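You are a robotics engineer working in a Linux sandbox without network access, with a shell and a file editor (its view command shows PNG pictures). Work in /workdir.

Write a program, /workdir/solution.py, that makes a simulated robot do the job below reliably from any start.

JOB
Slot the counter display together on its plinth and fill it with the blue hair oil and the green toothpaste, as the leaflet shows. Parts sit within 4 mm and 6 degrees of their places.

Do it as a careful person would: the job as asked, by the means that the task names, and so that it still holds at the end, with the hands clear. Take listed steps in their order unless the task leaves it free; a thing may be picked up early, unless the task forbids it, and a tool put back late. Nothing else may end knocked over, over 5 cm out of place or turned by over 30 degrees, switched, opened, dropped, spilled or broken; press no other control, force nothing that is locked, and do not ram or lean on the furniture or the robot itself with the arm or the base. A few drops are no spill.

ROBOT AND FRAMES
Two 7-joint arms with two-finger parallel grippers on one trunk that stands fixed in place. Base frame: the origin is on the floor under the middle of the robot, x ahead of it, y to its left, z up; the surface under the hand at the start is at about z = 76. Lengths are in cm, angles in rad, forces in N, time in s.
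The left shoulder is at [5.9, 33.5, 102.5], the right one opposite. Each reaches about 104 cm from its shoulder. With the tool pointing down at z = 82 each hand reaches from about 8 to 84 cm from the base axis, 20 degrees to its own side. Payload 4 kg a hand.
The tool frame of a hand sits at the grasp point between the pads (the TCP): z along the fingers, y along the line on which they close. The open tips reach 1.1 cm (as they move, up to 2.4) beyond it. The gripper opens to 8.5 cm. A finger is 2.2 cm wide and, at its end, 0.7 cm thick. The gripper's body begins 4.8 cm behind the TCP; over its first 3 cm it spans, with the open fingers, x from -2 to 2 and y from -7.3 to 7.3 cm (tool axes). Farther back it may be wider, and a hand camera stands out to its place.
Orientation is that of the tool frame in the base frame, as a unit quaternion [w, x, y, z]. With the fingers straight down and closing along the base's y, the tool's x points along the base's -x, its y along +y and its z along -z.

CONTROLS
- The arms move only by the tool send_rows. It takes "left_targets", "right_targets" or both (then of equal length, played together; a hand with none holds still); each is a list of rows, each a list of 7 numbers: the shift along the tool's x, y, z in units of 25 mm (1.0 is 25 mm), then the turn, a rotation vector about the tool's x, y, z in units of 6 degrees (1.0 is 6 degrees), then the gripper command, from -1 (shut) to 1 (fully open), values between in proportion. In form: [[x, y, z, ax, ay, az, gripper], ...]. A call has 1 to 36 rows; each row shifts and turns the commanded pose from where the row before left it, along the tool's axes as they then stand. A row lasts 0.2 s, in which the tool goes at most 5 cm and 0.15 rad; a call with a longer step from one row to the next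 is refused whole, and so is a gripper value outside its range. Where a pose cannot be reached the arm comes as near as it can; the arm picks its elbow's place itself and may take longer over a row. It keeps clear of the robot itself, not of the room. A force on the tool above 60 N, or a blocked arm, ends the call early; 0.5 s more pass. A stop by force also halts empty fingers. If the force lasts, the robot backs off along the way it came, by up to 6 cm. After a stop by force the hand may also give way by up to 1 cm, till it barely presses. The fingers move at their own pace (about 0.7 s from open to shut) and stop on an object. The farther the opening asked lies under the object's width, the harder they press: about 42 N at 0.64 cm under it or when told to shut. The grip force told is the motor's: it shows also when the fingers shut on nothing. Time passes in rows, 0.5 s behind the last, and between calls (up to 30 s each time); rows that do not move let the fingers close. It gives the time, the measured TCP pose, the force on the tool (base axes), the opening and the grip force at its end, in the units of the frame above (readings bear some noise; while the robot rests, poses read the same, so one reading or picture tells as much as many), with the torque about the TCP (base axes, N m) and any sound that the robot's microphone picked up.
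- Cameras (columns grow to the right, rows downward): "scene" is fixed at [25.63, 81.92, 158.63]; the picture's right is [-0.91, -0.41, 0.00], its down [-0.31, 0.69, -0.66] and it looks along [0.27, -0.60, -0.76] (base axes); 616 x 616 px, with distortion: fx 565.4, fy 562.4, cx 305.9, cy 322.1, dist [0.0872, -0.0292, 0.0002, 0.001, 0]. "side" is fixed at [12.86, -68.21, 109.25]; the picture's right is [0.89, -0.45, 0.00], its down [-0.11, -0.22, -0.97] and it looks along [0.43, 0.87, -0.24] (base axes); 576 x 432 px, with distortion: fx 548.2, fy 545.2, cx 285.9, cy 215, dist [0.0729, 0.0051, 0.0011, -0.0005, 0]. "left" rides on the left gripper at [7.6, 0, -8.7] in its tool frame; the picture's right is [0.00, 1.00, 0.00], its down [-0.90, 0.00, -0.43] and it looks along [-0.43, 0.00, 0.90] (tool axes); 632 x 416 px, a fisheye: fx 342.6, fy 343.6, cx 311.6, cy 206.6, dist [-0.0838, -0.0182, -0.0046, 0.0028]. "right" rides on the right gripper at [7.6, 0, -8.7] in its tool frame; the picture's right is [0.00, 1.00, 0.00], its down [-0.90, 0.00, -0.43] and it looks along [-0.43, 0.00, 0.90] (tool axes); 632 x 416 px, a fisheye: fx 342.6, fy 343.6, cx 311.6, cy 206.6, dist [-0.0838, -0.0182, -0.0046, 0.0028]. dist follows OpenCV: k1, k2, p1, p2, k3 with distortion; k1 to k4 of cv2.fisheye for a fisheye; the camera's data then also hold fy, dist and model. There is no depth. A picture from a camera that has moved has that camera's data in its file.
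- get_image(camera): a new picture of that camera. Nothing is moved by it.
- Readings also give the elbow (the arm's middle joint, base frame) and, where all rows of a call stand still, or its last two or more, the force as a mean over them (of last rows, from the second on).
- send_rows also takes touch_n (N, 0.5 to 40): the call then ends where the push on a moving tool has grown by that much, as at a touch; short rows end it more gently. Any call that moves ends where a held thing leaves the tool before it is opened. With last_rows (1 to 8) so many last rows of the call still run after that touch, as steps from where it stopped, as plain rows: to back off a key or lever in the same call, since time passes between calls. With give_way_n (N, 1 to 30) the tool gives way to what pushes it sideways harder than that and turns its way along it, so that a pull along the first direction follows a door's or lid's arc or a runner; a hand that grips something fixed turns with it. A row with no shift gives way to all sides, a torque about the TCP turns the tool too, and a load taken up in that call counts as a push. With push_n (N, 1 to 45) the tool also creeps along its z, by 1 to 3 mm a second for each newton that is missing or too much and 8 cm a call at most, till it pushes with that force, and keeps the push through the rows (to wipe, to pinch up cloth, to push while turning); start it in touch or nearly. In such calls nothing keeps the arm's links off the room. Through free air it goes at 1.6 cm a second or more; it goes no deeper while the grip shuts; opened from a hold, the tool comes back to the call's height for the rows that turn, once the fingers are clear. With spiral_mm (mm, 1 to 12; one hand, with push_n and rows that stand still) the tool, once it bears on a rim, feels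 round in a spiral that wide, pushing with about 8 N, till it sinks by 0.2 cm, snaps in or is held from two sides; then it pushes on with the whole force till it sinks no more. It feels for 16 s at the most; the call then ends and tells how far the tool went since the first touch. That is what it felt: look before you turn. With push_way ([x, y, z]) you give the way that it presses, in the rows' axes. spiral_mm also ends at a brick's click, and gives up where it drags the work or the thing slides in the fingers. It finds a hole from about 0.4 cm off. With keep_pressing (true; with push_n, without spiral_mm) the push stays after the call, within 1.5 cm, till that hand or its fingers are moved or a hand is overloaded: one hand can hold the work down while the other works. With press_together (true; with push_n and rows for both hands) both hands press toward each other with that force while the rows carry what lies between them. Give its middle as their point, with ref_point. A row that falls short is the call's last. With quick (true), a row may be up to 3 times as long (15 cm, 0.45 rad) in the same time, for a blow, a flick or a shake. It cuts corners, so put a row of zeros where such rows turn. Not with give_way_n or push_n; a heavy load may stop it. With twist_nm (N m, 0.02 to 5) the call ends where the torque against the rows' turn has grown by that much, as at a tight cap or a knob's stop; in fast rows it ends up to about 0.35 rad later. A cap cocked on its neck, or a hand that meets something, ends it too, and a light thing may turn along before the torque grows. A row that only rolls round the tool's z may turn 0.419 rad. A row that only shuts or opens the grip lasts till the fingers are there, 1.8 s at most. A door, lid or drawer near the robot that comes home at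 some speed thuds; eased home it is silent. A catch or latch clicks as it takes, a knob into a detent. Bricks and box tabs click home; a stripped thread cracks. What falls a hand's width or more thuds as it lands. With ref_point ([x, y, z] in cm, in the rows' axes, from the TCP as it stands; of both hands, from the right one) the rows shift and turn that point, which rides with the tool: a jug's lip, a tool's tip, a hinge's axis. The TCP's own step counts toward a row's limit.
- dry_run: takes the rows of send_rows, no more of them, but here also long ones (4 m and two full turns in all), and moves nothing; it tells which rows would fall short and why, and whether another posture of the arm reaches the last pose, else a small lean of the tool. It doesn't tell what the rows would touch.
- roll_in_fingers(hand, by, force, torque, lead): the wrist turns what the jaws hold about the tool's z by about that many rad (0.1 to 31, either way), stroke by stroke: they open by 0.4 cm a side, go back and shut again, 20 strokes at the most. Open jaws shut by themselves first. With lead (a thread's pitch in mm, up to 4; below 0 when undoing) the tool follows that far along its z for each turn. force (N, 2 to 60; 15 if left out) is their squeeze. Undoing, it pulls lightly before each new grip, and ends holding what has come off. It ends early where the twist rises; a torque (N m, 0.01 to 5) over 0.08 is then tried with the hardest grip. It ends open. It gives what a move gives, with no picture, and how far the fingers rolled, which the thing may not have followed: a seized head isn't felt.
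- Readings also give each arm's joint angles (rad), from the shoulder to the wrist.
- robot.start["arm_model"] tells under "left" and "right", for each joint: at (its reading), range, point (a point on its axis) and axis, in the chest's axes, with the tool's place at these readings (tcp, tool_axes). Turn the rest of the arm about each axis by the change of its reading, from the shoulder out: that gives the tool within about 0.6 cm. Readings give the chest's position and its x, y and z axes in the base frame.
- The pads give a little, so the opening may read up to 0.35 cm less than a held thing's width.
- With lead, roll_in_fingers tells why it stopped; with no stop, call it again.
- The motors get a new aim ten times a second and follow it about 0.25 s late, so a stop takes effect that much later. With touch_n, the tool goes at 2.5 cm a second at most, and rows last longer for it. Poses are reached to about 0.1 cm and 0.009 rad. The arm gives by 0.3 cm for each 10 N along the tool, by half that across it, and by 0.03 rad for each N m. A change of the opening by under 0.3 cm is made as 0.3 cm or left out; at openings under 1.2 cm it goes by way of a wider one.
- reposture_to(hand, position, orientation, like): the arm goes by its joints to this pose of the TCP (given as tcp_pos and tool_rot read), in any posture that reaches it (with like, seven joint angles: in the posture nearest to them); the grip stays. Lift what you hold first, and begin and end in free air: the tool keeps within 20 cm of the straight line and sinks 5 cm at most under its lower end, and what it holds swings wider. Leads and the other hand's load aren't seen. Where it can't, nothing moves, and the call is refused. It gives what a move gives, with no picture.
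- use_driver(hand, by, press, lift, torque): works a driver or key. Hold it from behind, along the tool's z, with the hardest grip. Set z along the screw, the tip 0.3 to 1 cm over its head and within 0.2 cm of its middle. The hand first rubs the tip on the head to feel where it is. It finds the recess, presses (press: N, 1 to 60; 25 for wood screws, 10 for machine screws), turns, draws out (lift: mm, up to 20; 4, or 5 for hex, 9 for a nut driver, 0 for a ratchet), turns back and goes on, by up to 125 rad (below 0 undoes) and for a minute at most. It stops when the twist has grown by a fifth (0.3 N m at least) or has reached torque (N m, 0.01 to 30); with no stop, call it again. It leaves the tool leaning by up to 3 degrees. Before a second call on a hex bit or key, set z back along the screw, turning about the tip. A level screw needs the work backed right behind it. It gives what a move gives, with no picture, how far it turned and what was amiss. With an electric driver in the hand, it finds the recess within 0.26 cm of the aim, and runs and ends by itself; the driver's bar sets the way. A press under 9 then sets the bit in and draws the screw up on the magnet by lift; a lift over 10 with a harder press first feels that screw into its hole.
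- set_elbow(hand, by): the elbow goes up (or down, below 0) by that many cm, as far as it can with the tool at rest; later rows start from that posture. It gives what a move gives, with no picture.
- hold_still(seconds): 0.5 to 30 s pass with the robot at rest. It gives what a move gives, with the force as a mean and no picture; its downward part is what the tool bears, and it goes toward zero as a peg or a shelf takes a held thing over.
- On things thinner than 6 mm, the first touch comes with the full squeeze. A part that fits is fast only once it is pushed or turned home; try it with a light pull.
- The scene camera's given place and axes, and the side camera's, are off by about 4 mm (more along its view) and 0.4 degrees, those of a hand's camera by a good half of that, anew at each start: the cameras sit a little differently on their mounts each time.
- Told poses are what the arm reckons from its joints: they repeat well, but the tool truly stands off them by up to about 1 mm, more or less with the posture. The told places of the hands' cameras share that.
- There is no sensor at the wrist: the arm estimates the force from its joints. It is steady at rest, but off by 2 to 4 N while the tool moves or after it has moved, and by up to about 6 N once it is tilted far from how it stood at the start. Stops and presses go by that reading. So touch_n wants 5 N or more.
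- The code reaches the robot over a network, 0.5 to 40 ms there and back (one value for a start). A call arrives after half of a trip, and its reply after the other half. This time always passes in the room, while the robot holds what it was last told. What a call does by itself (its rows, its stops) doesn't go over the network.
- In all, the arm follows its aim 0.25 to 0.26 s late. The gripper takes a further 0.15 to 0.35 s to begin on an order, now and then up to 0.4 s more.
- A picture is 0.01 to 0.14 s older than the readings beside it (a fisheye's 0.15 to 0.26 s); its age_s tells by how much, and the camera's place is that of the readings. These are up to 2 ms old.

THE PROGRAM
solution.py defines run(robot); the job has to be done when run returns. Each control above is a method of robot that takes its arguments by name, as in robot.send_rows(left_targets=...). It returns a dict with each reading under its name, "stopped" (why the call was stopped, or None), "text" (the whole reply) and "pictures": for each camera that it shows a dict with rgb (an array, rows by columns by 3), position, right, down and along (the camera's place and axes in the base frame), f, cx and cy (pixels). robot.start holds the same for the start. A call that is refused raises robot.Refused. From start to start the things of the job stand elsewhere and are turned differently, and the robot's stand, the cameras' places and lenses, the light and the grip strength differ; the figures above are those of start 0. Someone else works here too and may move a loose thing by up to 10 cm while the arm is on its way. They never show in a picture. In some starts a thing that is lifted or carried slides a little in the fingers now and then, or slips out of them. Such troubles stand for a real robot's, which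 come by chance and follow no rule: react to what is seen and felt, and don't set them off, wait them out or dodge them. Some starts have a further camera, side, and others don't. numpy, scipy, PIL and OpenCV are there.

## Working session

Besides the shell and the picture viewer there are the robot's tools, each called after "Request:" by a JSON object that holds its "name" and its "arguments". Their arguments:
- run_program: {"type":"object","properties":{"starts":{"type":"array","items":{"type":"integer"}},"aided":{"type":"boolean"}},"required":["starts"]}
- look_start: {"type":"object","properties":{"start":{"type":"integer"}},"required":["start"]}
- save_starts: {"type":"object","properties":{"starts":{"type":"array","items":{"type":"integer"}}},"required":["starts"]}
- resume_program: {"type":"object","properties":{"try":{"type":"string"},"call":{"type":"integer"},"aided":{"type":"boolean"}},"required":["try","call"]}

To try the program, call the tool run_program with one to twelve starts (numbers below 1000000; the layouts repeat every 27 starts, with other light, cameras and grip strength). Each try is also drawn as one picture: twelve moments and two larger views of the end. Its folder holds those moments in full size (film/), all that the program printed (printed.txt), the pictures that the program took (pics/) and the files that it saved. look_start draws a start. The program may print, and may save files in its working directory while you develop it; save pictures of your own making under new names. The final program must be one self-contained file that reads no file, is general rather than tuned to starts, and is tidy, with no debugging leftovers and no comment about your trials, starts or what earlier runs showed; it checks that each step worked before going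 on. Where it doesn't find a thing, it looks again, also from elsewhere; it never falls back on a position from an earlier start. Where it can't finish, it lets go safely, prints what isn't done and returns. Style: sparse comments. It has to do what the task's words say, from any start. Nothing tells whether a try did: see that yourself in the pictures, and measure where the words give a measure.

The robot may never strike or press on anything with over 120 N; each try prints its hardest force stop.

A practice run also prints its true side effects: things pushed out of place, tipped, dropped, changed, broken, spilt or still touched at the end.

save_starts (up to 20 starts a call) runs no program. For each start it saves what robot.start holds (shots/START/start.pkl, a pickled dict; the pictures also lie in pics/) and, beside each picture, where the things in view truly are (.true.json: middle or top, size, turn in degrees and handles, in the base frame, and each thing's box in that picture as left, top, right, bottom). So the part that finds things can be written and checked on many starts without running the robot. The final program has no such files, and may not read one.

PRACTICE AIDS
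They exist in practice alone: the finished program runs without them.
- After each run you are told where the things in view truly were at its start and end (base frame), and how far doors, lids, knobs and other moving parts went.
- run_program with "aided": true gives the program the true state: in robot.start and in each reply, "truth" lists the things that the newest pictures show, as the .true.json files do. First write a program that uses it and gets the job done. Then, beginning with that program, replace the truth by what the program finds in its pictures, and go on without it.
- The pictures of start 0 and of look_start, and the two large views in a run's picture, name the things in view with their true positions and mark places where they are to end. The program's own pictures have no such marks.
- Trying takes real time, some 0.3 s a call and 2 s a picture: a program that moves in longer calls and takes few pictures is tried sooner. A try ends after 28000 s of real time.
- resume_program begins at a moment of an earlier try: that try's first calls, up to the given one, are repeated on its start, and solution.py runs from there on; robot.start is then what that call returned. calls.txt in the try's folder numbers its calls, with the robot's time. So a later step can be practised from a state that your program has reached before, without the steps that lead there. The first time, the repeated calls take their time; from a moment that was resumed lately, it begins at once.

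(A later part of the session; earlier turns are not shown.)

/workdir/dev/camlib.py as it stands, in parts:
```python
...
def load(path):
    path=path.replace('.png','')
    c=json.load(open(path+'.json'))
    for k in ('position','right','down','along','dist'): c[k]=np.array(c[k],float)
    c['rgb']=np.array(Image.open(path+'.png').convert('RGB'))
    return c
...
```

```bash
cd /workdir && cat src/g_plan.py dev/hook.py build.sh
```

```text
# ---------------------------------------------------------------- grasps

# Two faces that the pads can take, depth back from their tips; at the given tilts the part can be set in its place.
Pinch = namedtuple("Pinch", "contact axis width depth play tilts cost", defaults=((), 0))
Move = namedtuple("Move", "cost hand grasp T slot flip", defaults=(None, None))


def pinches(shape):
    if shape is CARTON:
        return [Pinch((0, 0, z), axis, width, 1.5, 1.4, tilts, cost)
                for z, tilts in ((9.6, range(0, 60, 8)), (8.4, (40, 48, 56)), (5.5, ()), (3.4, ()), (1.4, ()))
                for axis, width, cost in ((Y, 1.9, 0), (X, 2.1, 0.7))]
    if shape is BOTTLE:
        return ([Pinch((0, 0, 9.6), axis, 1.5, 1.05, 1.6, range(0, 60, 8)) for axis in (X, Y)]
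                + [Pinch((0, 0, z), axis, width, 1.2, 1.4) for z in (1.7, 3.4, 5.2) for axis, width in ((X, 2.68), (Y, 1.88))])
    if shape is PANEL:
        return ([Pinch((0, 0.8, 5.3), X, 0.6, 1.7, 2.0, (24, 32)), Pinch((0, 5.1, 13.5), X, 0.6, 1.8, 2.0, (0, 8, 16), 5)]
                + [Pinch((0, y, z), X, 0.6, 1.2, 2.0) for y, z in ((-4, 2.5), (0, 1.8), (4.2, 2), (4.4, 6), (5.1, 10))]
                + [Pinch((0, 5.1, z), Y, 1.8, 1.2, 1.6) for z in (8.4, 10.5, 12.6)]
                + [Pinch((0, y, height / 2), Z, height, 1.2, 1.6) for y, height in ((-0.7, 6.7), (-3.4, 6.0))])
    if shape is HEADER:
        return ([Pinch((x, 0, 5.8), Y, 0.4, 1.8, 2.2, range(0, 30, 8), abs(x) / 3) for x in (0, -3, 3, -5, 5)]
                + [Pinch((x, 0, z), Y, 0.4, 1.2, 2.2) for x, z in ((-10.7, 4), (10.7, 4), (-5, 1.7), (5, 1.7))]
                + [Pinch((x, 0, 3.75), Z, 7.5, 1.0, 1.0) for x in (0, -3, 3, -6, 6, -8.8, 8.8)])
    out = [Pinch((x, 0, 0.25), Y, 4.4, 1.5, 1.4, range(0, 30, 8) if shape is YELLOW and abs(x) < 4 else (), abs(x) / 2)
           for x in PITCH * np.arange(-2.5, 3, 0.5)]
    out += [Pinch((x, y, 0.25), Z, 0.5, 1.0, 2.0) for x in PITCH * np.arange(-2.5, 3) for y in (-1.2, 1.2)]
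    return out + [Pinch((x, y, 0.25), Y, 1.1, 1.5, 1.0, (0, 8, 16) if abs(x) < 4 else (), abs(x) / 2)
                  for x in PITCH * np.arange(-2, 3) for y in (-1.66, 1.66) if shape is RED]


class Grasp:
    """T is the tool in the part's frame."""

    def __init__(self, shape, pinch, side, tilt):
        y, z = side * pinch.axis, X if pinch.axis[2] else -Z
        axes = np.c_[np.cross(y, z), y, z] @ rot(-tilt * DEG * Y)
        self.shape, self.contact, self.width, self.depth = shape, np.array(pinch.contact), pinch.width, pinch.depth
        if shape in (YELLOW, RED, BOTTLE) and abs(tilt) <= 60:
            self.depth = min(self.depth, (self.depth - 1.1 * abs(np.sin(tilt * DEG))) / np.cos(tilt * DEG))
        self.T = pose(self.contact - axes[:, 2] * (tip(self.width) - self.depth), axes)
        self.open, self.loose = self.width + pinch.play, self.width + 0.6
        self.shut = max(self.width - (0.25 if shape is CARTON else 0.7), 0)
        self.seats = tilt in pinch.tilts and (shape is not PANEL or side < 0)
        self.cost = pinch.cost + (tilt / 25) ** 2 * (3 if shape in (YELLOW, RED) else 1)

    def at(self, T):
        grasp = copy.copy(self)
        grasp.T = T
        return grasp

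    @cached_property
    def possible(self):
        surface = apply(inv(self.T), np.vstack([self.shape.points[::2], self.shape.hull]))
        return self.depth > 0 and all(Boxes(finger_boxes(width) + BODY_BOXES).gap(surface, 1) > 0.03 for width in (self.loose, self.open))

    def leaves_room(self, other):
        if not -0.65 < self.T[:3, 2] @ other.T[:3, 2] < 0.45 or np.linalg.norm(self.contact - other.contact) < 3 or not other.possible:
            return False
        hand = Boxes(moved(inv(other.T) @ self.T, finger_boxes(self.width) + finger_boxes(self.open) + BODY_BOXES))
        return hand.gap(BODY_POINTS, 3) > 2.5 and all(hand.gap(hand_points(other.open) - back * Z, 1) > 0.9 for back in (0, 3))


GRASPS = {shape: [Grasp(shape, pinch, side, tilt) for pinch in pinches(shape) for side in (1, -1)
                  for tilt in {*pinch.tilts, *range(-165, 181, 15)}] for shape in DEPTH}


def other_hand(hand):
    return HANDS[hand == "left"]


def upward(T):
    """The steepest way up between the pads."""
    return unit(Z - T[2, 1] * T[:3, 1])


def reaching(cost, grasp, T, lift, *where):
    for hand in HANDS:
        worst = max(0, *(strain(hand, shifted(T, up * Z)) for up in (0, lift)))
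        if worst < 1:
            yield Move(cost + 2 * worst ** 2 + ramp(abs(wind(hand, T) - 165 * DEG), 150 * DEG, 180 * DEG), hand, grasp, T, *where)


def picks(table, thing, grasps):
    """Ways to take a part where it lies, easiest first. The fingertips stop short of what it lies on."""
    obstacles, out = table.obstacles(thing), []
    for grasp in grasps:
        T, less = thing.T @ grasp.T, 0
        if T[2, 2] > -0.55 or not grasp.possible:
            continue
        tips = np.array([(x, y * (grasp.width / 2 + 0.3), tip(grasp.width)) for x in (-1.1, 1.1) for y in (-1, 1)])
        for _ in range(2):
            less += max(0.03 - obstacles.gap(apply(T, tips - less * Z), 1), 0) / -T[2, 2]
        if less > grasp.depth:
            continue
        T, points = T @ pose(-less * Z), hand_points(grasp.open)
        gaps = [obstacles.gap(apply(T, points) + up * upward(T), 1) for up in (0, 0.8, 2.5, 4)]
        body_gap = obstacles.gap(apply(T, BODY_POINTS), 3)
        if min(gaps) > 0.03 and body_gap > 0.8:
            cost = ramp(min(gaps[1:]), 0.8, 0) + 0.7 * ramp(body_gap, 2.5, 0.8) + 0.3 * less + (1 + T[2, 2])
            out += reaching(cost + np.linalg.norm((apply(thing.T, grasp.contact) - thing.middle)[:2]) / 15, grasp.at(inv(thing.T) @ T), T, 6)
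    return sorted(out, key=lambda move: move.cost)


def puts(table, thing, slot, grasps, slack=0.0):
    """Ways to set a part into a slot, easiest first."""
    obstacles, out = table.obstacles(thing), []
    for grasp, flip in itertools.product([grasp for grasp in grasps if grasp.seats and grasp.possible], flips(thing.shape)):
        T = table.seat(thing.shape, slot) @ flip @ grasp.T
        gap, body_gap = (obstacles.gap(apply(T, points), 3) + slack for points in (hand_points(grasp.loose), BODY_POINTS))
        if gap > 0.02 and body_gap > 0.8:
            out += reaching(grasp.cost + 1.5 * ramp(gap, 0.8, 0) + 0.7 * ramp(body_gap, 2.5, 0.8), grasp, T, DEPTH[thing.shape] + 4, slot, flip)
    return sorted(out, key=lambda move: move.cost)


def takers(hand, grasp, goals):
    """Grasps for the other hand beside this one: first those that can set the part, then those that can pass it back."""
    ready = dict.fromkeys(goal.grasp for goal in goals if goal.hand != hand)
    yield from ((0, taker) for taker in ready if grasp.leaves_room(taker))
    wanted = list(dict.fromkeys(goal.grasp for goal in goals))[:6]
    for taker in sorted(GRASPS[grasp.shape], key=lambda g: abs(g.T[:3, 2] @ grasp.T[:3, 2]) + np.linalg.norm(g.contact - g.shape.middle) / 10):
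        if any(taker.leaves_room(goal) for goal in wanted) and grasp.leaves_room(taker):
            yield 1, taker


def meetings(hand, giver, taker):
    """Poses of a part in the air at which both hands have it, each leaning in from its own side."""
    left, right = (grasp.T[:3, 2] for grasp in ((giver, taker) if hand == "left" else (taker, giver)))
    down, across = unit(left + right), unit(right - left)
    frame = pose((giver.contact + taker.contact) / 2, np.c_[np.cross(across, down), across, down])
    for z, tilt, yaw, x in itertools.product((94, 100, 107, 114), (15, 40, -10), (0, -25, 25), (42, 50)):
        yield pose((x, 0, z), aimed(yaw * DEG, tilt * DEG)) @ inv(frame)


def way_out(table, thing):
    """The shift that frees a part from what it stands in or lies under, so that it can go straight up."""
    hull = apply(thing.T, thing.shape.hull)
    ways = sorted((way for way in (*thing.T[:3, :3].T, *-thing.T[:3, :3].T) if way[2] > -0.1), key=lambda way: -way[2])
    obstacles = table.obstacles(thing)
    least = min(obstacles.gap(hull), 0) - 0.2
    if least < -0.7:
        return 3 * ways[0]
    for length, way in itertools.product((0, 2, 4, 6, 9, 12), ways):
        steps = [s * way for s in np.arange(0, length, 0.5)] + [length * way + s * Z for s in np.arange(0, 9, 0.25)]
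        if all(obstacles.gap(hull + step, 1) > least for step in steps):
            return (length + 0.5) * way + 0.2 * Z if length else 0 * Z
    return 0 * Z


# ======== development logging
import pickle as _pk, time as _tm, traceback as _tb
np.set_printoptions(precision=3, suppress=True, linewidth=250)
_TN={'display plinth':PLINTH,'blue side panel':PANEL,'red shelf':RED,'yellow shelf':YELLOW,'header card':HEADER,'blue hair oil bottle':BOTTLE,'green toothpaste carton':CARTON}
import re as _re
def _fmt(x):
    if isinstance(x,(float,np.floating)): return f'{x:.2f}'.replace('0.','.',int(abs(x)<1))
    if isinstance(x,np.ndarray) and x.shape==(6,): return '<'+' '.join(map(_fmt,x[:3]))+'|'+' '.join(f'{v/DEG:.1f}' for v in x[3:])+'>'
    if isinstance(x,(list,tuple,np.ndarray)): return '['+' '.join(map(_fmt,x))+']'
    x=_re.sub('; the commanded pose now.*','',str(x))
    return _re.sub(r'stopped in row (\d+) \((\w+) hand\): the force on the tool changed by as much as was asked',r'touch@\1',x)
class _Spy:
    def __init__(s,r):
        s.r=r; s.start=r.start; s.Refused=r.Refused; s.calls=[('start',{},s.strip(r.start))]; s.truth=r.start.get('truth') or []; s.n=0; s.clock=0
        s.f=open('log.txt','w'); s.t0=_tm.time(); s.pics=0; s.first=list(s.truth); s.last=s.truth
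    def strip(s,d):
        d=dict(d); d['pictures']={k:{a:b for a,b in v.items() if a!='rgb'} for k,v in d.get('pictures',{}).items()}; return d
    def log(s,*a):
        print(f'[{s.n} t{s.clock:.0f} p{s.pics}]',*map(_fmt,a),file=s.f,flush=True)
    def __getattr__(s,name):
        def call(**k):
            try: d=getattr(s.r,name)(**k)
            except s.r.Refused as e:
                s.log('REFUSED',name,str(e)[:200]); s.calls.append((name,k,None)); raise
            s.n+=1; s.pics+=name=='get_image'; s.clock=d.get('clock',s.clock); s.calls.append((name,k,s.strip(d)))
            if d.get('truth'): s.truth=d['truth']
            if d.get('stopped') and 'as was asked' not in d['stopped']: s.log('STOPPED',name,d['stopped'])
            if name=='dry_run' and 'short' in d['text']: s.log('dry',d['text'][:170])
            for key in d:
                if 'sound' in key or 'heard' in key: s.log('SOUND',d[key])
            return d
        return call
_J=[None]; _TR=[]
def _true(thing):
    tr=_J[0].robot.truth
    if isinstance(tr,dict): tr=tr['things']
    c=[t for t in tr if _TN.get(t['name']) is thing.shape]
    return min(c,key=lambda t:np.linalg.norm(t['centre']-thing.middle)) if c and thing.T is not None else None
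def _vs(thing):
    t=_true(thing)
    if not t: return ''
    return f"| T {' '.join(map(str,t['centre']))} y{t['yaw']:.0f} t{t['tilt']} d{_fmt(thing.middle-t['centre'])} {(heading(thing.T[:3,0])/DEG-t['yaw']+90)%180-90:.1f}"+(f" myt{np.arccos(thing.T[2,2])/DEG:.0f}" if t['tilt']>6 else '')
def note(*a,thing=None,views=None,**_):
    job=_J[0]; job.robot.log(*a,_vs(thing) if thing else ''); tb=job.table
    if a[0]=='calibrated':
        for t in (tb.plinth,tb.panels[0],tb.red,tb.header,tb.cartons[0]): job.robot.log('  ',t.name,_vs(t))
    if a[0]=='TROUBLE': print(f'{job.robot.n}:',str(a[1])[:90])
    if a[0] in ('loose','TROUBLE') and 'Replay' not in type(job.robot.r).__name__:
        _pk.dump(dict(T=[t.T for t in tb.scene],clutter=[(t.shape.boxes,t.T) for t in tb.clutter],placed={tb.scene.index(t):s for t,s in tb.placed.items()},
            mounts={n:m.T for n,m in job.mounts.items()},thing=tb.scene.index(thing) if thing else None,spot=a[1] if a[0]=='loose' else None,
            views=[v.n for v in views or []],hold=job.hold and (job.hold.hand,tb.scene.index(job.hold.thing),job.hold.grasp.T)),open(f'state_{job.robot.n}.pkl','wb'))
        _pk.dump(job.robot.calls,open('calls.pkl','wb'))
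    if a[0]=='PLACED': _TR.clear()
    if a[0]=='TROUBLE':
        _TR.append(str(a[1]))
        if _TR.count(_TR[-1])>=3 and 'slipped' not in _TR[-1]: raise RuntimeError('3 times')
    if 'Replay' in type(job.robot.r).__name__: job.robot.r.on_note(job,job.robot.n,a,thing,views)
_vi=View.__init__
def _view_init(s,*a): _vi(s,*a); s.n=(len(_J[0].robot.calls)-1 if _J[0] else 0,s.name)
View.__init__=_view_init
_ji=Job.__init__
def _job_init(s,robot):
    _ji(s,robot); _J[0]=s
    rng=np.random.default_rng(int(abs(robot.start['left_tcp_pos'][0])*1000+abs(robot.start['pictures']['left']['cx'])*10)+_SEED); follow=s.arms.follow
    todo={t for t in s.table.parts if rng.random()<_DROP.get(t.name.split()[0],0)}
    def dropping(hand,poses,**k):
        if s.hold and s.hold.hand==hand and s.hold.thing in todo and len(poses)>10 and not k:
            todo.discard(s.hold.thing); n=int(rng.integers(1,len(poses)-2)); follow(hand,poses[:n]); jaw=s.arms.jaw[hand]
            s.arms.jaw[hand]=s.hold.grasp.open; follow(hand,poses[n:n+4]); s.arms.grip(hand,jaw); s.arms.rest(); robot.log('FORCED DROP',s.hold.thing.name,n,len(poses)); return 'dropped'
        return follow(hand,poses,**k)
    s.arms.follow=dropping
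Job.__init__=_job_init
def _final():
    job=_J[0]; tb=job.table; p=_true(tb.plinth)
    if not p: return
    P=pose((*p['centre'][:2],TABLE),rot(p['yaw']*DEG*Z))
    if P[:3,0]@tb.plinth.T[:3,0]<0: P=P@HALF_TURN
    out=[]
    for t,slot in tb.placed.items():
        x,y,z={PANEL:(slot*SPAN,0,.6),YELLOW:(0,1.7,7.3),RED:(0,-3.4,5.3),CARTON:(slot*PITCH,1.7,2.2),BOTTLE:(slot*PITCH,-3.4,2.2),HEADER:(0,5.1,13.1)}[t.shape]
        q=_true(t); out.append((np.linalg.norm(apply(P,np.array([x,y,z])+t.shape.middle)-q['centre']),np.hypot((q['yaw']-p['yaw']+90)%180-90,q['tilt'])))
    job.robot.log('FINAL',out); print('placed',len(out),'worst',_fmt(np.max(out,0)) if out else '')
_run=run
def run(robot):
    spy=_Spy(robot)
    try:
        _run(spy); _final()
    except Exception:
        spy.log(_tb.format_exc()); print('CRASH',_tb.format_exc()[-100:])
    finally:
        spy.log('END real',_tm.time()-spy.t0,'cpu',_tm.process_time())
        if 'Replay' not in type(robot).__name__: _pk.dump(spy.calls,open('calls.pkl','wb'))
#!/bin/bash
# ./build.sh            final build (note lines stripped)
# ./build.sh dev [DROPS] [SEED]  e.g. ./build.sh dev "dict(side=.5,yellow=1,red=1,toothpaste=.4,hair=.4,header=1)"
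cd /workdir
if [ "$1" = dev ]; then cat src/*.py dev/hook.py > solution.py; echo "_DROP=${2:-dict()}; _SEED=${3:-0}" >> solution.py
else cat src/*.py | grep -vE '^ *note\(' > solution.py; fi
python3 -c "import solution" && wc -l solution.py
```

```bash
cd /workdir && sed -n 1,240p src/h_job.py
```

```text
# ---------------------------------------------------------------- getting about and looking

Hold = namedtuple("Hold", "hand thing grasp")
PARKED = {"left": pose((36, 48, 110), aimed(0.8)), "right": pose((36, -36, 110), aimed(-0.5))}


def view_pose(target, yaw, tilt, distance):
    R = aimed(yaw * DEG, tilt * DEG)
    return pose(target - R @ (LENS + distance * np.array([-0.28, 0, 0.96])), R)


class Worker:
    def __init__(self, robot):
        self.robot, self.arms, self.table, self.hold = robot, Arms(robot), Table(), None
        self.fixed = [name for name in robot.start["pictures"] if name not in HANDS]
        self.mounts = {name: Unknown(np.eye(4), np.repeat([0.25, 0.005], 3)) for name in HANDS}
        self.mounts.update({name: Unknown(np.eye(4), [0.5, 0.5, 1, 0.009, 0.009, 0.009]) for name in self.fixed})

    def carry(self):
        if self.hold:
            hand, thing, grasp = self.hold
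            thing.T = self.arms.tool(hand) @ inv(grasp.T)
            if not self.arms.holds(hand):
                self.hold = None
                self.arms.jaw[hand] = grasp.open
                self.arms.line(hand, shifted(self.arms.aim[hand], 6 * Z), 1.0)
                raise Trouble(f"the {thing.name} slipped out of the fingers", thing)

    def route(self, hand, goal):
        """A way to the goal that keeps the hand and its load clear of everything, and that the arm can follow."""
        arms, without = self.arms, []
        start = arms.aim[hand]
        points = np.vstack([hand_points(width) for width in {round(arms.width(hand), 1), round(max(arms.width(hand), arms.jaw[hand]), 1)}])
        if self.hold and self.hold.hand == hand:
            points, without = np.vstack([points, apply(inv(self.hold.grasp.T), self.hold.thing.shape.hull)]), [self.hold.thing]
        obstacles = self.table.obstacles(*without, also=arm_boxes(arms.now, other_hand(hand)))
        ends = [(T[:3, 3], obstacles.gap(apply(T, points))) for T in (start, goal)]
        if ends[1][1] < 0 or strain(hand, goal) > 1.12:
            return None

        def clear(T):
            wanted = min(2.5, *(gap - 0.3 + 0.15 * max(np.linalg.norm(T[:2, 3] - p[:2]) - 0.5, 0) for p, gap in ends))
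            return obstacles.gap(apply(eased(hand, T), points), 2.6) >= wanted

        turn = turn_between(hand, start, arms.wound(hand), goal)
        top = max(start[2, 3], goal[2, 3])
        for turn in (turn, turn - np.copysign(2 * np.pi, turn)):
            refused = 0
            for z in (0, *(top + np.array([0, 3, 6, 9, 13, 17, 22, 28]))):
                a, b = (shifted(T, max(z - T[2, 3], 0) * Z) for T in (start, goal))
                if refused < 2 and all(map(clear, glide(a, b, turn, 1.5) + glide(start, a, step=1.5) + glide(b, goal, step=1.5))):
                    marks = [eased(hand, T) for T in glide(start, a, step=2) + glide(a, b, turn) + glide(b, goal, step=2)]
                    poses = [T for A, B in zip([start, *marks], [*marks, goal]) for T in glide(A, B, step=3.1, angle=0.135)]
                    if arms.reaches(hand, poses):
                        return poses
                    refused += 1
        return None

    def travel(self, hand, goal):
        poses = self.route(hand, goal)
        stopped = self.arms.follow(hand, poses) if poses else "no clear way"
        note("travel", hand, goal[:3, 3], stopped) if stopped else None
        self.carry()
        return not stopped

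    def park(self, hand):
        if apart(self.arms.tool(hand), PARKED[hand])[0] > 2:
            self.travel(hand, PARKED[hand])

    def views(self, *cameras):
        self.arms.rest()
        self.carry()
        return [View(name, self.robot.get_image(camera=name)["pictures"][name], self.mounts[name], self.arms.now) for name in cameras]

    def open_wide(self, hand, goal):
        """Goes there with the fingers out of the camera's way, if there is room for that."""
        for self.arms.jaw[hand] in (8.5, self.arms.jaw[hand], 2.5):
            if self.travel(hand, goal):
                return True
        self.arms.jaw[hand] = self.arms.width(hand)
        return False

    def view_from(self, hand, T):
        return self.views(hand) if self.open_wide(hand, T) else []

    def viewpoints(self, hands, target, tilts, distances):
        obstacles = self.table.obstacles()
        for hand, yaw, tilt, distance in itertools.product(hands, range(-180, 180, 15), tilts, distances):
            T = view_pose(target, yaw, tilt, distance)
            if strain(hand, T) < 0.7 and T[0, 3] > 24 and obstacles.gap(apply(T, hand_points(8.5)), 3.1) > 3:
                yield hand, T, apply(T, LENS)

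    def look_at(self, target, views):
        """One more view of the target, from where little hides it and it has not been seen yet."""
        sights = [unit(target - view.T[:3, 3]) for view in views if view.close_to(target)]
        obstacles, marks, options = self.table.obstacles(), target + lattice([box(-4, 4, -4, 4, 0, 2)], 2), []
        for hand, T, eye in self.viewpoints(HANDS, target, (-12, 5, 20), (31,)):
            fresh = min([0.7] + [np.linalg.norm(unit(target - eye) - sight) for sight in sights])
            effort = abs(wind(hand, T) - self.arms.wound(hand)) + apart(self.arms.aim[hand], T)[0] / 25
            options.append((0.03 * effort - fresh * (1.2 - obstacles.hide(eye, marks).mean()), hand, T))
        for _, hand, T in sorted(options, key=lambda option: option[0])[:30:2]:
            self.park(other_hand(hand))
            if self.open_wide(hand, T):
                return self.views(hand)
        return []

    def watch(self):
        """Sets the free hand's camera to see the held part from its side; gives the cameras to use."""
        worker, thing, _ = self.hold
        arm, others = Boxes(arm_boxes(self.arms.now, worker)), self.table.obstacles(thing)
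        marks, options = apply(thing.T, thing.shape.hull), []
        for hand, T, eye in self.viewpoints([other_hand(worker)], thing.middle - 2 * Z, (20, 35), (28, 36, 46)):
            shown = 1 - (arm.hide(eye, marks) | others.hide(eye, marks)).mean()
            across = abs(unit(thing.middle - eye) @ self.arms.tool(worker)[:3, 1])
            if arm.gap(apply(T, hand_points(8.5)), 8) > 7:
                options.append((shown * min(across, 0.65) * 50 / (np.linalg.norm(thing.middle - eye) + 20), hand, T))
        for worth, hand, T in sorted(options, key=lambda option: -option[0])[:8]:
            if self.travel(hand, T):
                note("watch", worth)
                return [hand] + self.fixed * int(worth < 0.25)
        return self.fixed

    def survey(self):
        table, start = self.table, self.robot.start
        views, missing = [View(name, picture, self.mounts[name], start) for name, picture in start["pictures"].items()], table.kits
        for x, y, yaw, tilt in ((33, 0, 0, 0.2), (50, 8, 0.5, 0), (42, -8, 1.2, 0)):
            views += self.view_from("right", pose((x + 8, -16 - y, 110), aimed(-yaw, tilt)))
            views += self.view_from("left", pose((x, 38 + y, 110), aimed(yaw + 0.1, tilt)))
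            missing = [kit for kit in missing if not table.find_kit(kit, views)]
            if not missing:
                break
        else:
            raise Trouble("could not find the " + " or the ".join(kit.name for kit in missing))
        table.find_clutter(views)
        if table.plinth.T[:3, 1] @ [1, 0.5, 0] < 0:
            table.kits[0].put(table.plinth.T @ HALF_TURN)
        for hand, kit, side in (("right", table.kits[1], -1), ("left", table.kits[0], 1)):
            for yaw, tilt, distance in ((0, 15, 27), (90, -5, 33), (180, -20, 25), (270, 0, 30)):
                views += self.view_from(hand, view_pose(kit.stand.T[:3, 3] + 2 * Z, side * yaw, tilt, distance))
            self.park(hand)
        table.calibrate(views, self.mounts.values())
        table.find_clutter(views)

    def locate(self, thing, views):
        """Looks for a part from side after side, first close to where it was."""
        table, before, near = self.table, thing.T, thing.middle
        target = np.r_[near[:2], TABLE + 3]
        elsewhere = sorted((np.array([x, y, TABLE + 6]) for x in (42, 62) for y in (-25, 0, 25, 50)), key=lambda p: np.linalg.norm(p - near))
        thing.T, looks = None, 0
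        table.enter(thing)
        while elsewhere and looks < 5:
            views += self.look_at(target, views)
            if sum(view.close_to(target) for view in views) < 2:
                views += self.look_at(target, views)
            scan = Scan(views, table.scene + table.clutter)
            target = scan.spot(thing.shape.colour, near)
            note("spot", target)
            if target is None:
                target = elsewhere.pop(0)
                continue
            looks += 1
            if looks > 1 and table.find_loose(thing, scan, target) > 0.73 - 0.045 * looks:
                table.enter(thing)
                return
            thing.T = None
        thing.T = before
        raise Trouble(f"could not find the {thing.name}", thing)

    def review(self, views):
        """Checks the display and each part in it."""
        table = self.table
        for _ in range(3 - sum(view.close_to(table.plinth.middle + 4 * Z) for view in views)):
            views += self.look_at(table.plinth.middle + 4 * Z, views)
        if not (table.confirm(table.display, views, [0.25, 0.25, 0.06, 0.002, 0.002, 0.012]) or table.find_display(views)):
            raise Trouble("could not find the display", table.plinth)
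        for thing in list(table.placed)[::-1]:
            loaded = any(thing in table.bearers(other.shape) for other in table.placed)
            if not (loaded or table.confirm([thing], views, [0.1, 0.1, 0.05, 0.01, 0.01, 0.01]) and table.sits(thing, table.placed[thing])):
                self.locate(thing, views)


# ---------------------------------------------------------------- the job

FIRM = np.array([0.06, 0.07, 0.04, 0.012, 0.015, 0.012])      # a part's spread in the tool frame
SLID = np.array([0.4, 0.07, 0.4, 0.012, 0.08, 0.012])
COCKED = np.array([0.4, 0.1, 0.4, 0.1, 0.08, 0.04])


class Job(Worker):
    def plans(self, thing):
        """Ways to take a part, each with a way to set it; then those after which the other hand has to take over."""
        table, grasps = self.table, GRASPS[thing.shape]
        slots, direct = table.free_slots(thing.shape), picks(table, thing, [grasp for grasp in grasps if grasp.seats])
        for slot in slots:
            goals = puts(table, thing, slot, dict.fromkeys(pick.grasp for pick in direct))
            yield [(pick.cost + put.cost + 0.15 * abs(wind(pick.hand, pick.T) - wind(pick.hand, put.T)), pick, put)
                   for pick in direct for put in goals if pick[1:3] == put[1:3]]
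        goals = puts(table, thing, slots[0], grasps)
        yield [(pick.cost + 2 * relay, pick, None) for pick in picks(table, thing, grasps)[:50]
               for relay, _ in itertools.islice(takers(pick.hand, pick.grasp, goals), 1)]

    def choose(self, things, vary):
        table = self.table
        side = 1 if things[0].shape is PANEL else -1
        for thing in sorted(things, key=lambda thing: (thing in table.homes[thing][0].members, side * thing.T[1, 3])):
            for plans in self.plans(thing):
                for cost, pick, put in sorted(plans, key=lambda plan: plan[0] + vary * table.rng.random())[:8]:
                    hand, above = pick.hand, shifted(pick.T, 5.5 * upward(pick.T))
                    self.park(other_hand(hand))
                    onward = [pick.T, above]
                    if put:
                        over = shifted(put.T, (DEPTH[thing.shape] + 3) * Z)
                        onward += glide(above, over, turn_between(hand, above, wind(hand, above), over), 8, 0.4) + [put.T]
                    self.arms.jaw[hand] = pick.grasp.open
                    there = self.route(hand, above)
                    note("plan", thing.name, hand, put and put.slot, cost, pick.grasp.contact, pick.grasp.T[:3, 2], wind(hand, pick.T) / DEG, bool(there))
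                    if there and self.arms.reaches(hand, there[::-6][::-1] + onward):
                        return thing, pick
        raise Trouble(f"no arm can bring the {things[0].name} to its place", things[0])

    def take(self, hand, thing, grasp, way):
        """Closes a hand on a part, coming from that way; gives the grasp as it turned out."""
        arms, T = self.arms, thing.T @ grasp.T
        arms.grip(hand, grasp.open)
        stopped = (arms.line(hand, shifted(T, 4 * way)) or arms.line(hand, T, 0.5, touch_n=10)
                   or arms.exactly(hand, T, np.zeros((1, 3)), 0.08))
        note("before grip", stopped, offset(T, arms.tool(hand)), thing=thing)
        if not stopped or apart(arms.tool(hand), T)[0] < 0.35:
            arms.grip(hand, grasp.shut)
            arms.rest()
            note("gripped", arms.width(hand), arms.now[hand + "_grasp_force"], arms.force(hand), thing=thing)
            if arms.holds(hand) and -0.37 < arms.width(hand) - grasp.width < 0.3:
                return grasp.at(grasp.T @ nudge(offset(T, arms.tool(hand)) * [1, 0, 1, 0, 1, 0]))
            arms.grip(hand, grasp.open)
        arms.line(hand, shifted(T, 5.5 * way), 1.0)
        raise Trouble(f"the fingers did not get hold of the {thing.name}", None if self.hold else thing)

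    def fetch(self, things, vary):
```

```bash
cd /workdir && sed -n 240,480p src/h_job.py
```

```text
    def fetch(self, things, vary):
        table, arms = self.table, self.arms
        thing, (_, hand, grasp, T, *_) = self.choose(things, vary)
        if not self.open_wide(hand, shifted(T, 5.5 * upward(T))):
            raise Trouble(f"the {hand} hand did not get to the {thing.name}", thing)
        views, kit = self.views(hand), table.homes[thing][0]
        at_home = thing in kit.members
        if not (table.confirm(kit.things if at_home else [thing], views, [0.3, 0.3, 0.05, 0.002, 0.002, 0.015], pose(thing.middle))
                and table.confirm([thing], views, [0.1, 0.1, 0.02, 0.01, 0.01, 0.015], pose(thing.middle))):
            raise Trouble(f"the {thing.name} is not where it was", thing)
        self.hold = Hold(hand, thing, self.take(hand, thing, grasp, upward(T)))
        kit.members.pop(thing, None)
        start, out = arms.aim[hand], 0 * Z if at_home else way_out(table, thing)
        note("way out", out) if not at_home else None
        free = shifted(start, out)
        stopped = arms.follow(hand, glide(start, free, step=0.7) + glide(free, shifted(free, 4 * Z), step=0.7), touch_n=20)
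        self.carry()
        if stopped and apart(arms.tool(hand), free)[0] < 3.2:
            arms.line(hand, start, 0.7)
            self.release()
            raise Trouble(f"could not lift the {thing.name}", thing)

    def release(self):
        (hand, _, grasp), self.hold = self.hold, None
        self.arms.grip(hand, grasp.loose)
        self.arms.line(hand, shifted(self.arms.aim[hand], 5.5 * upward(self.arms.aim[hand])), 0.8)

    def measure_load(self, views, spread):
        """Finds the part in the fingers; with a narrow spread, false if it has slid farther."""
        hand, thing, grasp = self.hold
        tool = self.arms.tool(hand)
        pads = tool @ pose((0, 0, tip(grasp.width) - 1.2))
        load = self.table.fit([thing], views, spread, pads)
        note("load", offset(pads, load.T), load.support, load.shown, load.backing[::2], thing=thing, views=views)
        if spread is FIRM:
            if load.shown > 20 and (load.backing[::2].min() < 0.4 or (np.abs(offset(pads, load.T)) > 3 * FIRM).any()):
                load.put(pads)
                return False
        elif load.backing[::2].min() < 0.62:
            fits = [load]
            for x, z, angle in itertools.product((-0.8, 0.8), (-0.8, 0.8), np.arange(-36, 37, 12) * DEG):
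                load.put(pads @ nudge(np.array([x, 0, z, 0, angle, 0])))
                fits.append(self.table.fit([thing], views, COCKED, load.T))
            load.put(pads)
            fits[0] = self.table.fit([thing], views, COCKED, pads)
            load = max(fits, key=lambda fit: fit.backing[::2].mean() * ramp(fit.shown, 0, 60) + 0.05 * (fit is fits[0]))
            load.put(load.T)
            note("load wide", offset(pads, load.T), load.support, load.shown, load.backing[::2], thing=thing, views=views)
            if load.backing[::2].mean() < 0.45:
                raise Trouble(f"lost sight of the {thing.name} in the fingers", thing)
        self.hold = Hold(hand, thing, grasp.at(inv(thing.T) @ tool))
        return True

    def inspect(self, cameras):
        """Measures the display and the held part, as the working hand sees them; gives the further cameras that it took."""
        table = self.table
        views = self.views(self.hold.hand, *cameras)
        sags = [view.sag for view in views[1:]]
        for sag in sags:
            sag.spread = sag.spread * 2
        if not table.confirm(table.display, views, [0.25, 0.25, 0.06, 0.002, 0.002, 0.012], cameras=sags):
            if not table.find_display(views[:1] + self.views(*{*self.fixed, *(cameras or self.watch())})):
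                raise Trouble("the display is not where it was", table.plinth)
        if not self.measure_load(views, SLID if cameras else FIRM):
            return self.inspect(self.watch())
        bearers = [Body([b], [0.06, 0.06, 0.02, 0.002, 0.01 if b.shape is PANEL else 0.002, 0.006]) for b in table.bearers(self.hold.thing.shape)]
        if bearers:
            settle(bearers, views, table.scene)
            note("bearers", [(offset(b.expected, b.T), b.support) for b in bearers])
        return cameras

    def insert(self, slot, flip):
        table, arms = self.table, self.arms
        hand, thing, _ = self.hold
        shape, depth = thing.shape, DEPTH[thing.shape]

        def tool_at(height, aside=0):
            return shifted(table.seat(shape, slot), height * Z + aside) @ flip @ self.hold.grasp.T

        aside = -table.plinth.T[:3, 1] * {YELLOW: 1.8, RED: 1.0}.get(shape, 0)
        obstacles, planned = table.obstacles(thing), tool_at(0)
        hull = apply(table.seat(shape, slot), shape.hull) + aside
        heights = sorted(depth + np.array([3, 4.5, 6.5, 8.5]), key=lambda h: -obstacles.gap(hull + h * Z, 1.95))
        if not any(self.travel(hand, tool_at(height, aside)) for height in heights):
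            raise Trouble(f"the {hand} hand did not get to the display", thing)
        cameras = self.inspect(self.watch() if shape in (PANEL, HEADER) else [])
        for attempt, (x, y) in enumerate([(0, 0), (0, 0), (0, 1), (0, -1), (1, 0), (-1, 0), (1, 1), (-1, -1), (1, -1), (-1, 1)]):
            distance, angle = apart(planned, tool_at(0))
            if distance > 1.2 or angle > 5 * DEG:
                return
            aside = table.plinth.T[:3, :2] @ (x, y) * 0.16
            level = tool_at(depth + 0.7, aside)
            arms.follow(hand, glide(arms.aim[hand], shifted(level, max(arms.aim[hand][2, 3] - level[2, 3] - 1.5, 0) * Z), step=1))
            arms.line(hand, level, 0.5, touch_n=10)
            cameras = self.inspect(cameras or (self.watch() if attempt else []))
            foot = apply(inv(self.hold.grasp.T), [shape.lo, shape.hi * [1, 1, 0]])
            arms.exactly(hand, tool_at(depth + 0.3, aside), foot)
            self.carry()
            note("entry", attempt, offset(table.seat(shape, slot) @ flip, thing.T), arms.force(hand), thing=thing)
            top = arms.aim[hand]
            way = [shifted(top, -d * Z) for d in np.r_[np.arange(0.12, 0.9, 0.12), np.arange(1, depth, 0.3), depth + np.arange(0.1, 0.45, 0.1)]]
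            stopped = arms.follow(hand, way, touch_n=7)
            self.carry()
            note("down", stopped, arms.tool(hand)[2, 3] - tool_at(0)[2, 3], arms.force(hand), thing=thing)
            if arms.tool(hand)[2, 3] < tool_at(0.5)[2, 3]:
                cameras = self.inspect(cameras)
                note("seated?", offset(table.seat(shape, slot) @ flip, thing.T))
                if table.sits(thing, slot, 1.15):
                    return self.leave(slot, cameras)
            arms.line(hand, shifted(top, 0.4 * Z), 0.5)
        raise Trouble(f"the {thing.name} does not go in", thing)

    def leave(self, slot, cameras):
        table = self.table
        hand, thing, _ = self.hold
        self.release()
        thing.T = pose((*thing.T[:2, 3], table.seat(thing.shape, slot)[2, 3]), rot(heading(thing.T[:3, 0]) * Z))
        table.placed[thing] = slot
        if not (table.confirm([thing], self.views(hand, *cameras), [0.07, 0.07, 0.02, 0.003, 0.005, 0.008]) and table.sits(thing, slot)):
            raise Trouble(f"the {thing.name} did not stay in its place", thing)
        note("PLACED", thing.name, slot, thing=thing)

    def hand_over(self, goals):
        table, arms = self.table, self.arms
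        giver, thing, grasp = self.hold
        hand, obstacles = other_hand(giver), table.obstacles(thing)
        for _, taker in itertools.islice(takers(giver, grasp, goals), 8):
            options = []
            for T in meetings(giver, grasp, taker):
                poses = {giver: T @ grasp.T, hand: T @ taker.T @ pose(-6 * Z)}
                points = np.vstack([apply(T, thing.shape.hull), *(apply(P, hand_points(8.5)) for P in poses.values())])
                if all(P[2, 2] < -0.3 and strain(h, P) < 0.7 for h, P in poses.items()) and obstacles.gap(points) > 3:
                    options.append((len(options) / 10 + sum(3 * ramp(abs(wind(h, P) - 165 * DEG), 150 * DEG, 180 * DEG) for h, P in poses.items()), poses))
            for _, poses in sorted(options, key=lambda option: option[0])[:6]:
                self.park(hand)
                turn = turn_between(hand, arms.aim[hand], arms.wound(hand), poses[hand])
                if not arms.reaches(hand, glide(arms.aim[hand], poses[hand], turn) + [poses[hand] @ pose(6 * Z)]):
                    continue
                note("meet", hand, taker.contact, taker.T[:3, 2], taker.seats, poses[giver][:3, 3], poses[giver][:3, 2], poses[hand][:3, 2])
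                if self.travel(giver, poses[giver]) and self.open_wide(hand, poses[hand]):
                    views = self.views(hand, giver, *self.fixed)
                    self.measure_load(views, COCKED)
                    table.confirm([thing], views, np.repeat([0.1, 0.01], 3), pose(thing.middle), [view.sag for view in views[1:]])
                    self.hold = Hold(hand, thing, self.take(hand, thing, taker, -(thing.T @ taker.T)[:3, 2]))
                    arms.grip(giver, grasp.open)
                    arms.line(giver, arms.aim[giver] @ pose(-7 * Z), 1.0)
                    return self.park(giver)
        raise Trouble(f"the hands cannot pass the {thing.name} on", thing)

    def deliver(self):
        """Sets the held part into the display, or passes it to the other hand if this grasp cannot."""
        table, arms = self.table, self.arms
        hand, thing, grasp = self.hold
        slots = table.free_slots(thing.shape)
        for slot in slots:
            for put in sorted(puts(table, thing, slot, [grasp], 0.2), key=lambda put: put.cost + 0.15 * abs(wind(hand, put.T) - arms.wound(hand))):
                over = shifted(put.T, (DEPTH[thing.shape] + 3) * Z)
                way = glide(arms.aim[hand], over, turn_between(hand, arms.aim[hand], arms.wound(hand), over))
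                if put.hand == hand and arms.reaches(hand, way + [put.T]):
                    return self.insert(slot, put.flip)
        self.hand_over(puts(table, thing, slots[0], GRASPS[thing.shape]))

    def set_down(self):
        """Puts the held part back into its stand, or else down on the freest spot of the table."""
        table, arms = self.table, self.arms
        hand, thing, grasp = self.hold
        kit, place = table.homes[thing]
        hull, obstacles = apply(thing.T, thing.shape.hull), table.obstacles(thing)
        spots = table.rng.dirichlet([0.5] * len(table.kits), 200) @ [k.stand.T[:3, 3] for k in table.kits]
        shifts = sorted(spots - [*thing.middle[:2], hull[:, 2].min()], key=lambda shift: -obstacles.gap(hull + shift + 2 * Z))
        goals = [kit.stand.T @ place @ flip @ grasp.T for flip in flips(thing.shape) if grasp.seats]
        self.park(other_hand(hand))
        any(self.travel(hand, shifted(goal, 5 * Z)) for goal in goals + [shifted(arms.aim[hand], shift) for shift in shifts[:30:3]])
        height = apply(thing.T, thing.shape.hull)[:, 2].min() - TABLE
        arms.line(hand, shifted(arms.aim[hand], -(height + 0.3) * Z), 0.25, touch_n=6)
        self.carry()
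        self.release()

    def recover(self, thing):
        table = self.table
        doubts = [thing]
        if self.hold:
            doubts.append(self.hold.thing)
            self.set_down()
        for hand in HANDS:
            self.park(hand)
        views = self.views(*self.fixed)
        for thing in set(doubts) - {table.plinth}:
            self.locate(thing, views)
        self.review(views)

    def work(self):
        table, doubt, spent = self.table, None, np.zeros(len(self.table.parts) + 1)
        self.survey()
        while spent.max() < 30:
            spent[len(table.placed)] += 1
            try:
                if doubt:
                    self.recover(doubt)
                    doubt = None
                elif self.hold:
                    self.deliver()
                elif table.next_step():
                    self.fetch(table.next_step(), 0.1 * max(spent[len(table.placed)] - 8, 0))
                else:
                    self.recover(table.plinth)
                    if not table.next_step():
                        return
            except (Trouble, self.robot.Refused) as trouble:
                note("TROUBLE", trouble)
                spent[len(table.placed)] += 2
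                doubt = getattr(trouble, "thing", None) or doubt
        raise Trouble("too many setbacks")

    def finish(self):
        try:
            if self.hold:
                self.set_down()
        except Trouble as trouble:
            print(trouble)
        for hand in HANDS:
            self.park(hand)


def run(robot):
    job = Job(robot)
    try:
        job.work()
    except Trouble as trouble:
        missing = [thing.name for thing in job.table.parts if thing not in job.table.placed]
        print(f"Stopped: {trouble}. Not in place: {', '.join(missing) or 'nothing'}.")
    job.finish()
```

```bash
cd /workdir && cat dev/ed.py dev/lg.py dev/calls.py dev/replay.py dev/smoke.py; ls runs
```

```text
def rep(f,a,b,n=1):
    p='/workdir/src/'+[x for x in __import__('os').listdir('/workdir/src') if x.startswith(f)][0]
    s=open(p).read(); assert s.count(a)==n,(s.count(a),a[:80]); open(p,'w').write(s.replace(a,b))
def between(f,a,b,new):
    p='/workdir/src/'+[x for x in __import__('os').listdir('/workdir/src') if x.startswith(f)][0]
    s=open(p).read(); assert s.count(a)==1,(s.count(a),a); i=s.index(a); j=s.index(b,i+1) if b else len(s); open(p,'w').write(s[:i]+new+s[j:])
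#!/usr/bin/env python3
"""lg RUN lo hi [all]: compact log"""
import sys,re,glob
r,_,st=sys.argv[1].partition('_'); lo,hi=map(int,sys.argv[2:4]); full=len(sys.argv)>4
for l in open(glob.glob(f'/workdir/runs/{int(r):03d}_start{st}')[0]+'/log.txt'):
    m=re.match(r'\[(\d+) t\d+ p\d+\] (.*)',l)
    if not m: print(l.rstrip()[:150]) if lo<=n<=hi and full else None; continue
    n,t=int(m[1]),m[2].strip()
    if not lo<=n<=hi: continue
    if not full:
        if re.match('bearers|watch|seated|before grip None|entry 0|SOUND',t): continue
        if t.startswith('confirm') and float(t.split()[-2])>=.6: continue
    for a,b in (('toothpaste ',''),('hair oil ',''),('(1 is at the shoulder); ',''),('hand would fall short: ',''),('the ',''),('stopped in row','row')): t=t.replace(a,b)
    t=re.sub(r'(?<=\d)\.0+\b','',re.sub(r'(?<!\d)-?\.00','0',t))
    if t.startswith('loose'): t=re.sub(r'\[([. 0-9]{25,})\]',lambda m:'top'+str(sorted(m[1].split())[::-1][:3]).replace("'",''),t)
    t=re.sub(r'row \d+(, \d+)+','rows',t)
    print(n,t[:95 if t.startswith('dry') else 230])
#!/usr/bin/env python3
import sys,pickle,glob,numpy as np
np.set_printoptions(precision=2,suppress=True,linewidth=200)
r,_,st=sys.argv[1].partition('_'); lo,hi=map(int,sys.argv[2:4]); n=0
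for name,k,d in pickle.load(open(f'/workdir/runs/{int(r):03d}_start{st}/calls.pkl','rb'))[1:]:
    n+=d is not None
    if lo<=n<=hi and d:
        h=[x[:-8] for x in k if x.endswith('_targets')]
        if name=='send_rows': h=h[0]; rows=np.array(k[h+'_targets']); print(n,h,len(rows),{a:b for a,b in k.items() if 'targ' not in a} or '',d['clock'],d[h+'_tcp_pos'],'F',d[h+'_force'],'w',d[h+'_width'],np.array(d[h+'_joint angles']),d['text'][:int(sys.argv[4])] if len(sys.argv)>4 else '')
        else: print(n,name,d['text'][:150] if name=='dry_run' else k)
exec(open('/workdir/dev/common.py').read())
import os
class Done(Exception): pass
@lru_cache(1)
def loadcalls(run):
    run,_,st=str(run).partition('_')
    run=glob.glob(f'/workdir/runs/{int(run):03d}_start'+(st or '*'))[0]
    calls=pickle.load(open(run+'/calls.pkl','rb'))
    fs=sorted(glob.glob(run+'/pics/*.png'),key=lambda f:int(os.path.basename(f).split('_')[0]))
    by={}
    for f in fs: by.setdefault(os.path.basename(f)[:-4].split('_')[1],[]).append(f)
    for name,k,d in calls:
        for cam,p in (d or {}).get('pictures',{}).items():
            p['file']=by[cam].pop(0); p['rgb']=np.array(Image.open(p['file']).convert('RGB'))
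    return calls
class Replay:
    class Refused(Exception): pass
    def __init__(s,run,on_note=None):
        s.calls=loadcalls(run); s.start=s.calls[0][2]; s.i=1; s.on_note=on_note or (lambda *a:None)
    def __getattr__(s,name):
        def call(**k):
            while s.i<len(s.calls) and s.calls[s.i][0]=='dry_run' and name!='dry_run': s.i+=1
            if s.i>=len(s.calls): raise Done('end')
            n,kk,d=s.calls[s.i]
            if n!=name:
                if name=='dry_run': return {'text':'ok'}
                raise Done(f'diverged at {s.i}: {name} vs {n}')
            s.i+=1
            if d is None: raise s.Refused()
            return d
        return call
def replay(run,on_note=None,quiet=False):
    r=Replay(run); job=Job(r)
    def _note(*a,thing=None,views=None):
        if not quiet: print(r.i-1,*a)
        if on_note: on_note(job,r.i-1,a,thing,views)
    globals()['note']=_note
    try: job.work()
    except (Done,Trouble) as e: print('->',repr(e))
    return job
def allviews(run,job,lo=0,hi=1e9):
    out={}
    for i,(n,k,d) in enumerate(loadcalls(run)):
        if d and 'left_tcp_pos' in d: now=d
        if lo<=i<=hi:
            for cam,p in (d or {}).get('pictures',{}).items(): out[i if i else cam]=View(cam,p,job.mounts[cam],now)
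    return out
def state(run,n):
    """Table + views as saved at call n."""
    r,_,st=str(run).partition('_'); d=glob.glob(f'/workdir/runs/{int(r):03d}_start'+(st or '*'))[0]
    s=pickle.load(open(f'{d}/state_{n}.pkl','rb')); calls=loadcalls(run); tb=Table()
    for t,T in zip(tb.scene,s['T']): t.T=T
    tb.clutter=[Thing('c',Bulk(*b),T) for b,T in s['clutter']]; tb.placed={tb.scene[i]:v for i,v in s['placed'].items()}
    mounts={n:Unknown(T,np.repeat([.25,.005],3)) for n,T in s['mounts'].items()}
    nows=[];num=[];k=0
    for name,_,c in calls:
        if c and 'left_tcp_pos' in c: now=c
        k+=name!='start' and c is not None
        nows.append(now); num.append(k)
    def view(i,cam=None):
        if cam is None: i=num.index(i); cam,=calls[i][2]['pictures']
        v=View(cam,calls[i][2]['pictures'][cam],mounts[cam],nows[i]); v.n=num[i]; v.now=nows[i]; v.truth=calls[i][2].get('truth'); return v
    s.update(tb=tb,view=view,calls=calls,views=[view(*v) for v in s['views']],thing=None if s['thing'] is None else tb.scene[s['thing']],
        pics=[(num[i],*c[2]['pictures']) for i,c in enumerate(calls) if c[0]=='get_image'])
    return s
def things_of(v): return [t for t in (v.truth['things'] if isinstance(v.truth,dict) else v.truth) or [] if t['name'] in NAMES]
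import sys,os
exec(open('/workdir/dev/replay.py').read())
sys.path.insert(0,'/workdir'); os.makedirs('/tmp/smoke',exist_ok=True); os.chdir('/tmp/smoke')
import solution
solution.run(Replay(sys.argv[1]))
002_start1
004_start0
005_start0
006_start0
007_start0
008_start0
008_start1
008_start2
008_start3
009_start0
009_start1
009_start2
009_start3
010_start0
010_start2
010_start3
010_start5
011_start16
011_start5
011_start6
011_start7
```

```bash
cd /workdir && cat > /tmp/t.py <<'E'
import pickle,glob,re,collections
c=collections.Counter(); ex={}
for f in sorted(glob.glob('runs/01*/calls.pkl'))+sorted(glob.glob('runs/009*/calls.pkl')):
    for i,(n,k,d) in enumerate(pickle.load(open(f,'rb'))):
        if d and n=='send_rows':
            t=d['text'].split('clock')[0]
            key=re.sub(r'[-\d.]+','#',t).replace('left','H').replace('right','H')[:330]+' || '+str(bool(d['stopped']))
            c[key]+=1; ex.setdefault(key,(f[5:16],i))
for k,v in c.most_common(): print(v,ex[k],k.replace('\n',' '))
d=pickle.load(open('runs/011_start5/calls.pkl','rb'))[0][2]
print(d['truth'][:3] if isinstance(d['truth'],list) else d['truth'])
E
python3 /tmp/t.py | cut -c1-900
```

```text
3126 ('010_start0/', 2)  || False
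121 ('010_start0/', 191)  || True
[{'name': 'display plinth', 'centre': [58.0, 27.3, 77.1], 'size': [25.0, 15.0, 2.2], 'yaw': -103.0, 'tilt': 0, 'foot_top_z': [76.0, 78.2]}, {'name': 'blue side panel', 'centre': [59.8, 59.2, 84.8], 'size': [0.6, 12.0, 16.5], 'yaw': -118.0, 'tilt': 0, 'foot_top_z': [76.6, 93.1]}, {'name': 'blue side panel', 'centre': [56.0, 52.2, 84.8], 'size': [0.6, 12.0, 16.5], 'yaw': -118.0, 'tilt': 0, 'foot_top_z': [76.6, 93.1]}]
```

```bash
cd /workdir && cat > /tmp/t.py <<'E'
import pickle,glob,re,collections
c=collections.Counter(); ex={}
for f in sorted(glob.glob('runs/01*/calls.pkl'))+sorted(glob.glob('runs/009*/calls.pkl')):
    for i,(n,k,d) in enumerate(pickle.load(open(f,'rb'))):
        if d and n=='send_rows':
          for t in d['text'].split('\n'):
            key=re.sub(r'[-\d.]+','#',t).replace('left','H').replace('right','H')[:400]
            key=re.sub(r'#(, #)+','#',key)
            c[key]+=1; ex.setdefault(key,(f[5:16],i,bool(d['stopped'])))
for k,v in c.most_common(): 
    if v<3000: print(v,ex[k],k)
E
python3 /tmp/t.py | cut -c1-600; python3 dev/lg.py 11_7 0 2000 | grep -n "fell short"; python3 dev/lg.py 11_5 0 2000 | grep "fell short";python3 dev/lg.py 11_6 0 2000 | grep "fell short";python3 dev/lg.py 11_16 0 2000 | grep "fell short"
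```

```text
1928 ('010_start0/', 53, False) H_mean force: [#]
132 ('011_start7/', 1136, True) stops so far: #, the hardest at # N
98 ('010_start0/', 191, True) stopped in row # (H hand): the force on the tool changed by as much as was asked; the commanded pose now lies on the row's line, as far along as the tool got
22 ('011_start6/', 893, True) stops so far: #
21 ('011_start6/', 894, True) hardest press of base, trunk or arm so far: # N
18 ('011_start7/', 1136, True) stopped in row # (H hand): the force on the tool passed its limit at # N (the readings are from after the stop); the commanded pose is now the measured one
11 ('010_start3/', 344, True) heard: thud
3 ('010_start3/', 344, True) stopped in row # (H hand): the held thing H the tool; the commanded pose is now the measured one
2 ('011_start16', 861, False) H hand out of reach, approached as far as the arm can: row # (row #: joint # at its end (# is at the shoulder); short by # cm and # rad)
1 ('011_start6/', 893, True) the H wrist leant on something, up to # N
1 ('011_start6/', 893, True) stopped in row # (H hand): the arm was blocked (hand on something outside); the commanded pose is now the measured one
1 ('011_start6/', 894, True) the H forearm leant on something, up to # N
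1 ('011_start6/', 894, True) stopped in row # (H hand): the arm was blocked (forearm on something outside); the commanded pose is now the measured one
1 ('011_start7/', 470, False) heard: thud, thud
1 ('011_start7/', 1312, False) heard: thud, thud, thud, thud
301:1066 travel left [54.39 27.01 99.23] fell short
302:1068 travel left [54.39 27.01 101.23] fell short
303:1070 travel left [54.39 27.01 97.23] fell short
308:1072 travel left [50.14 -10.27 92.05] fell short
```

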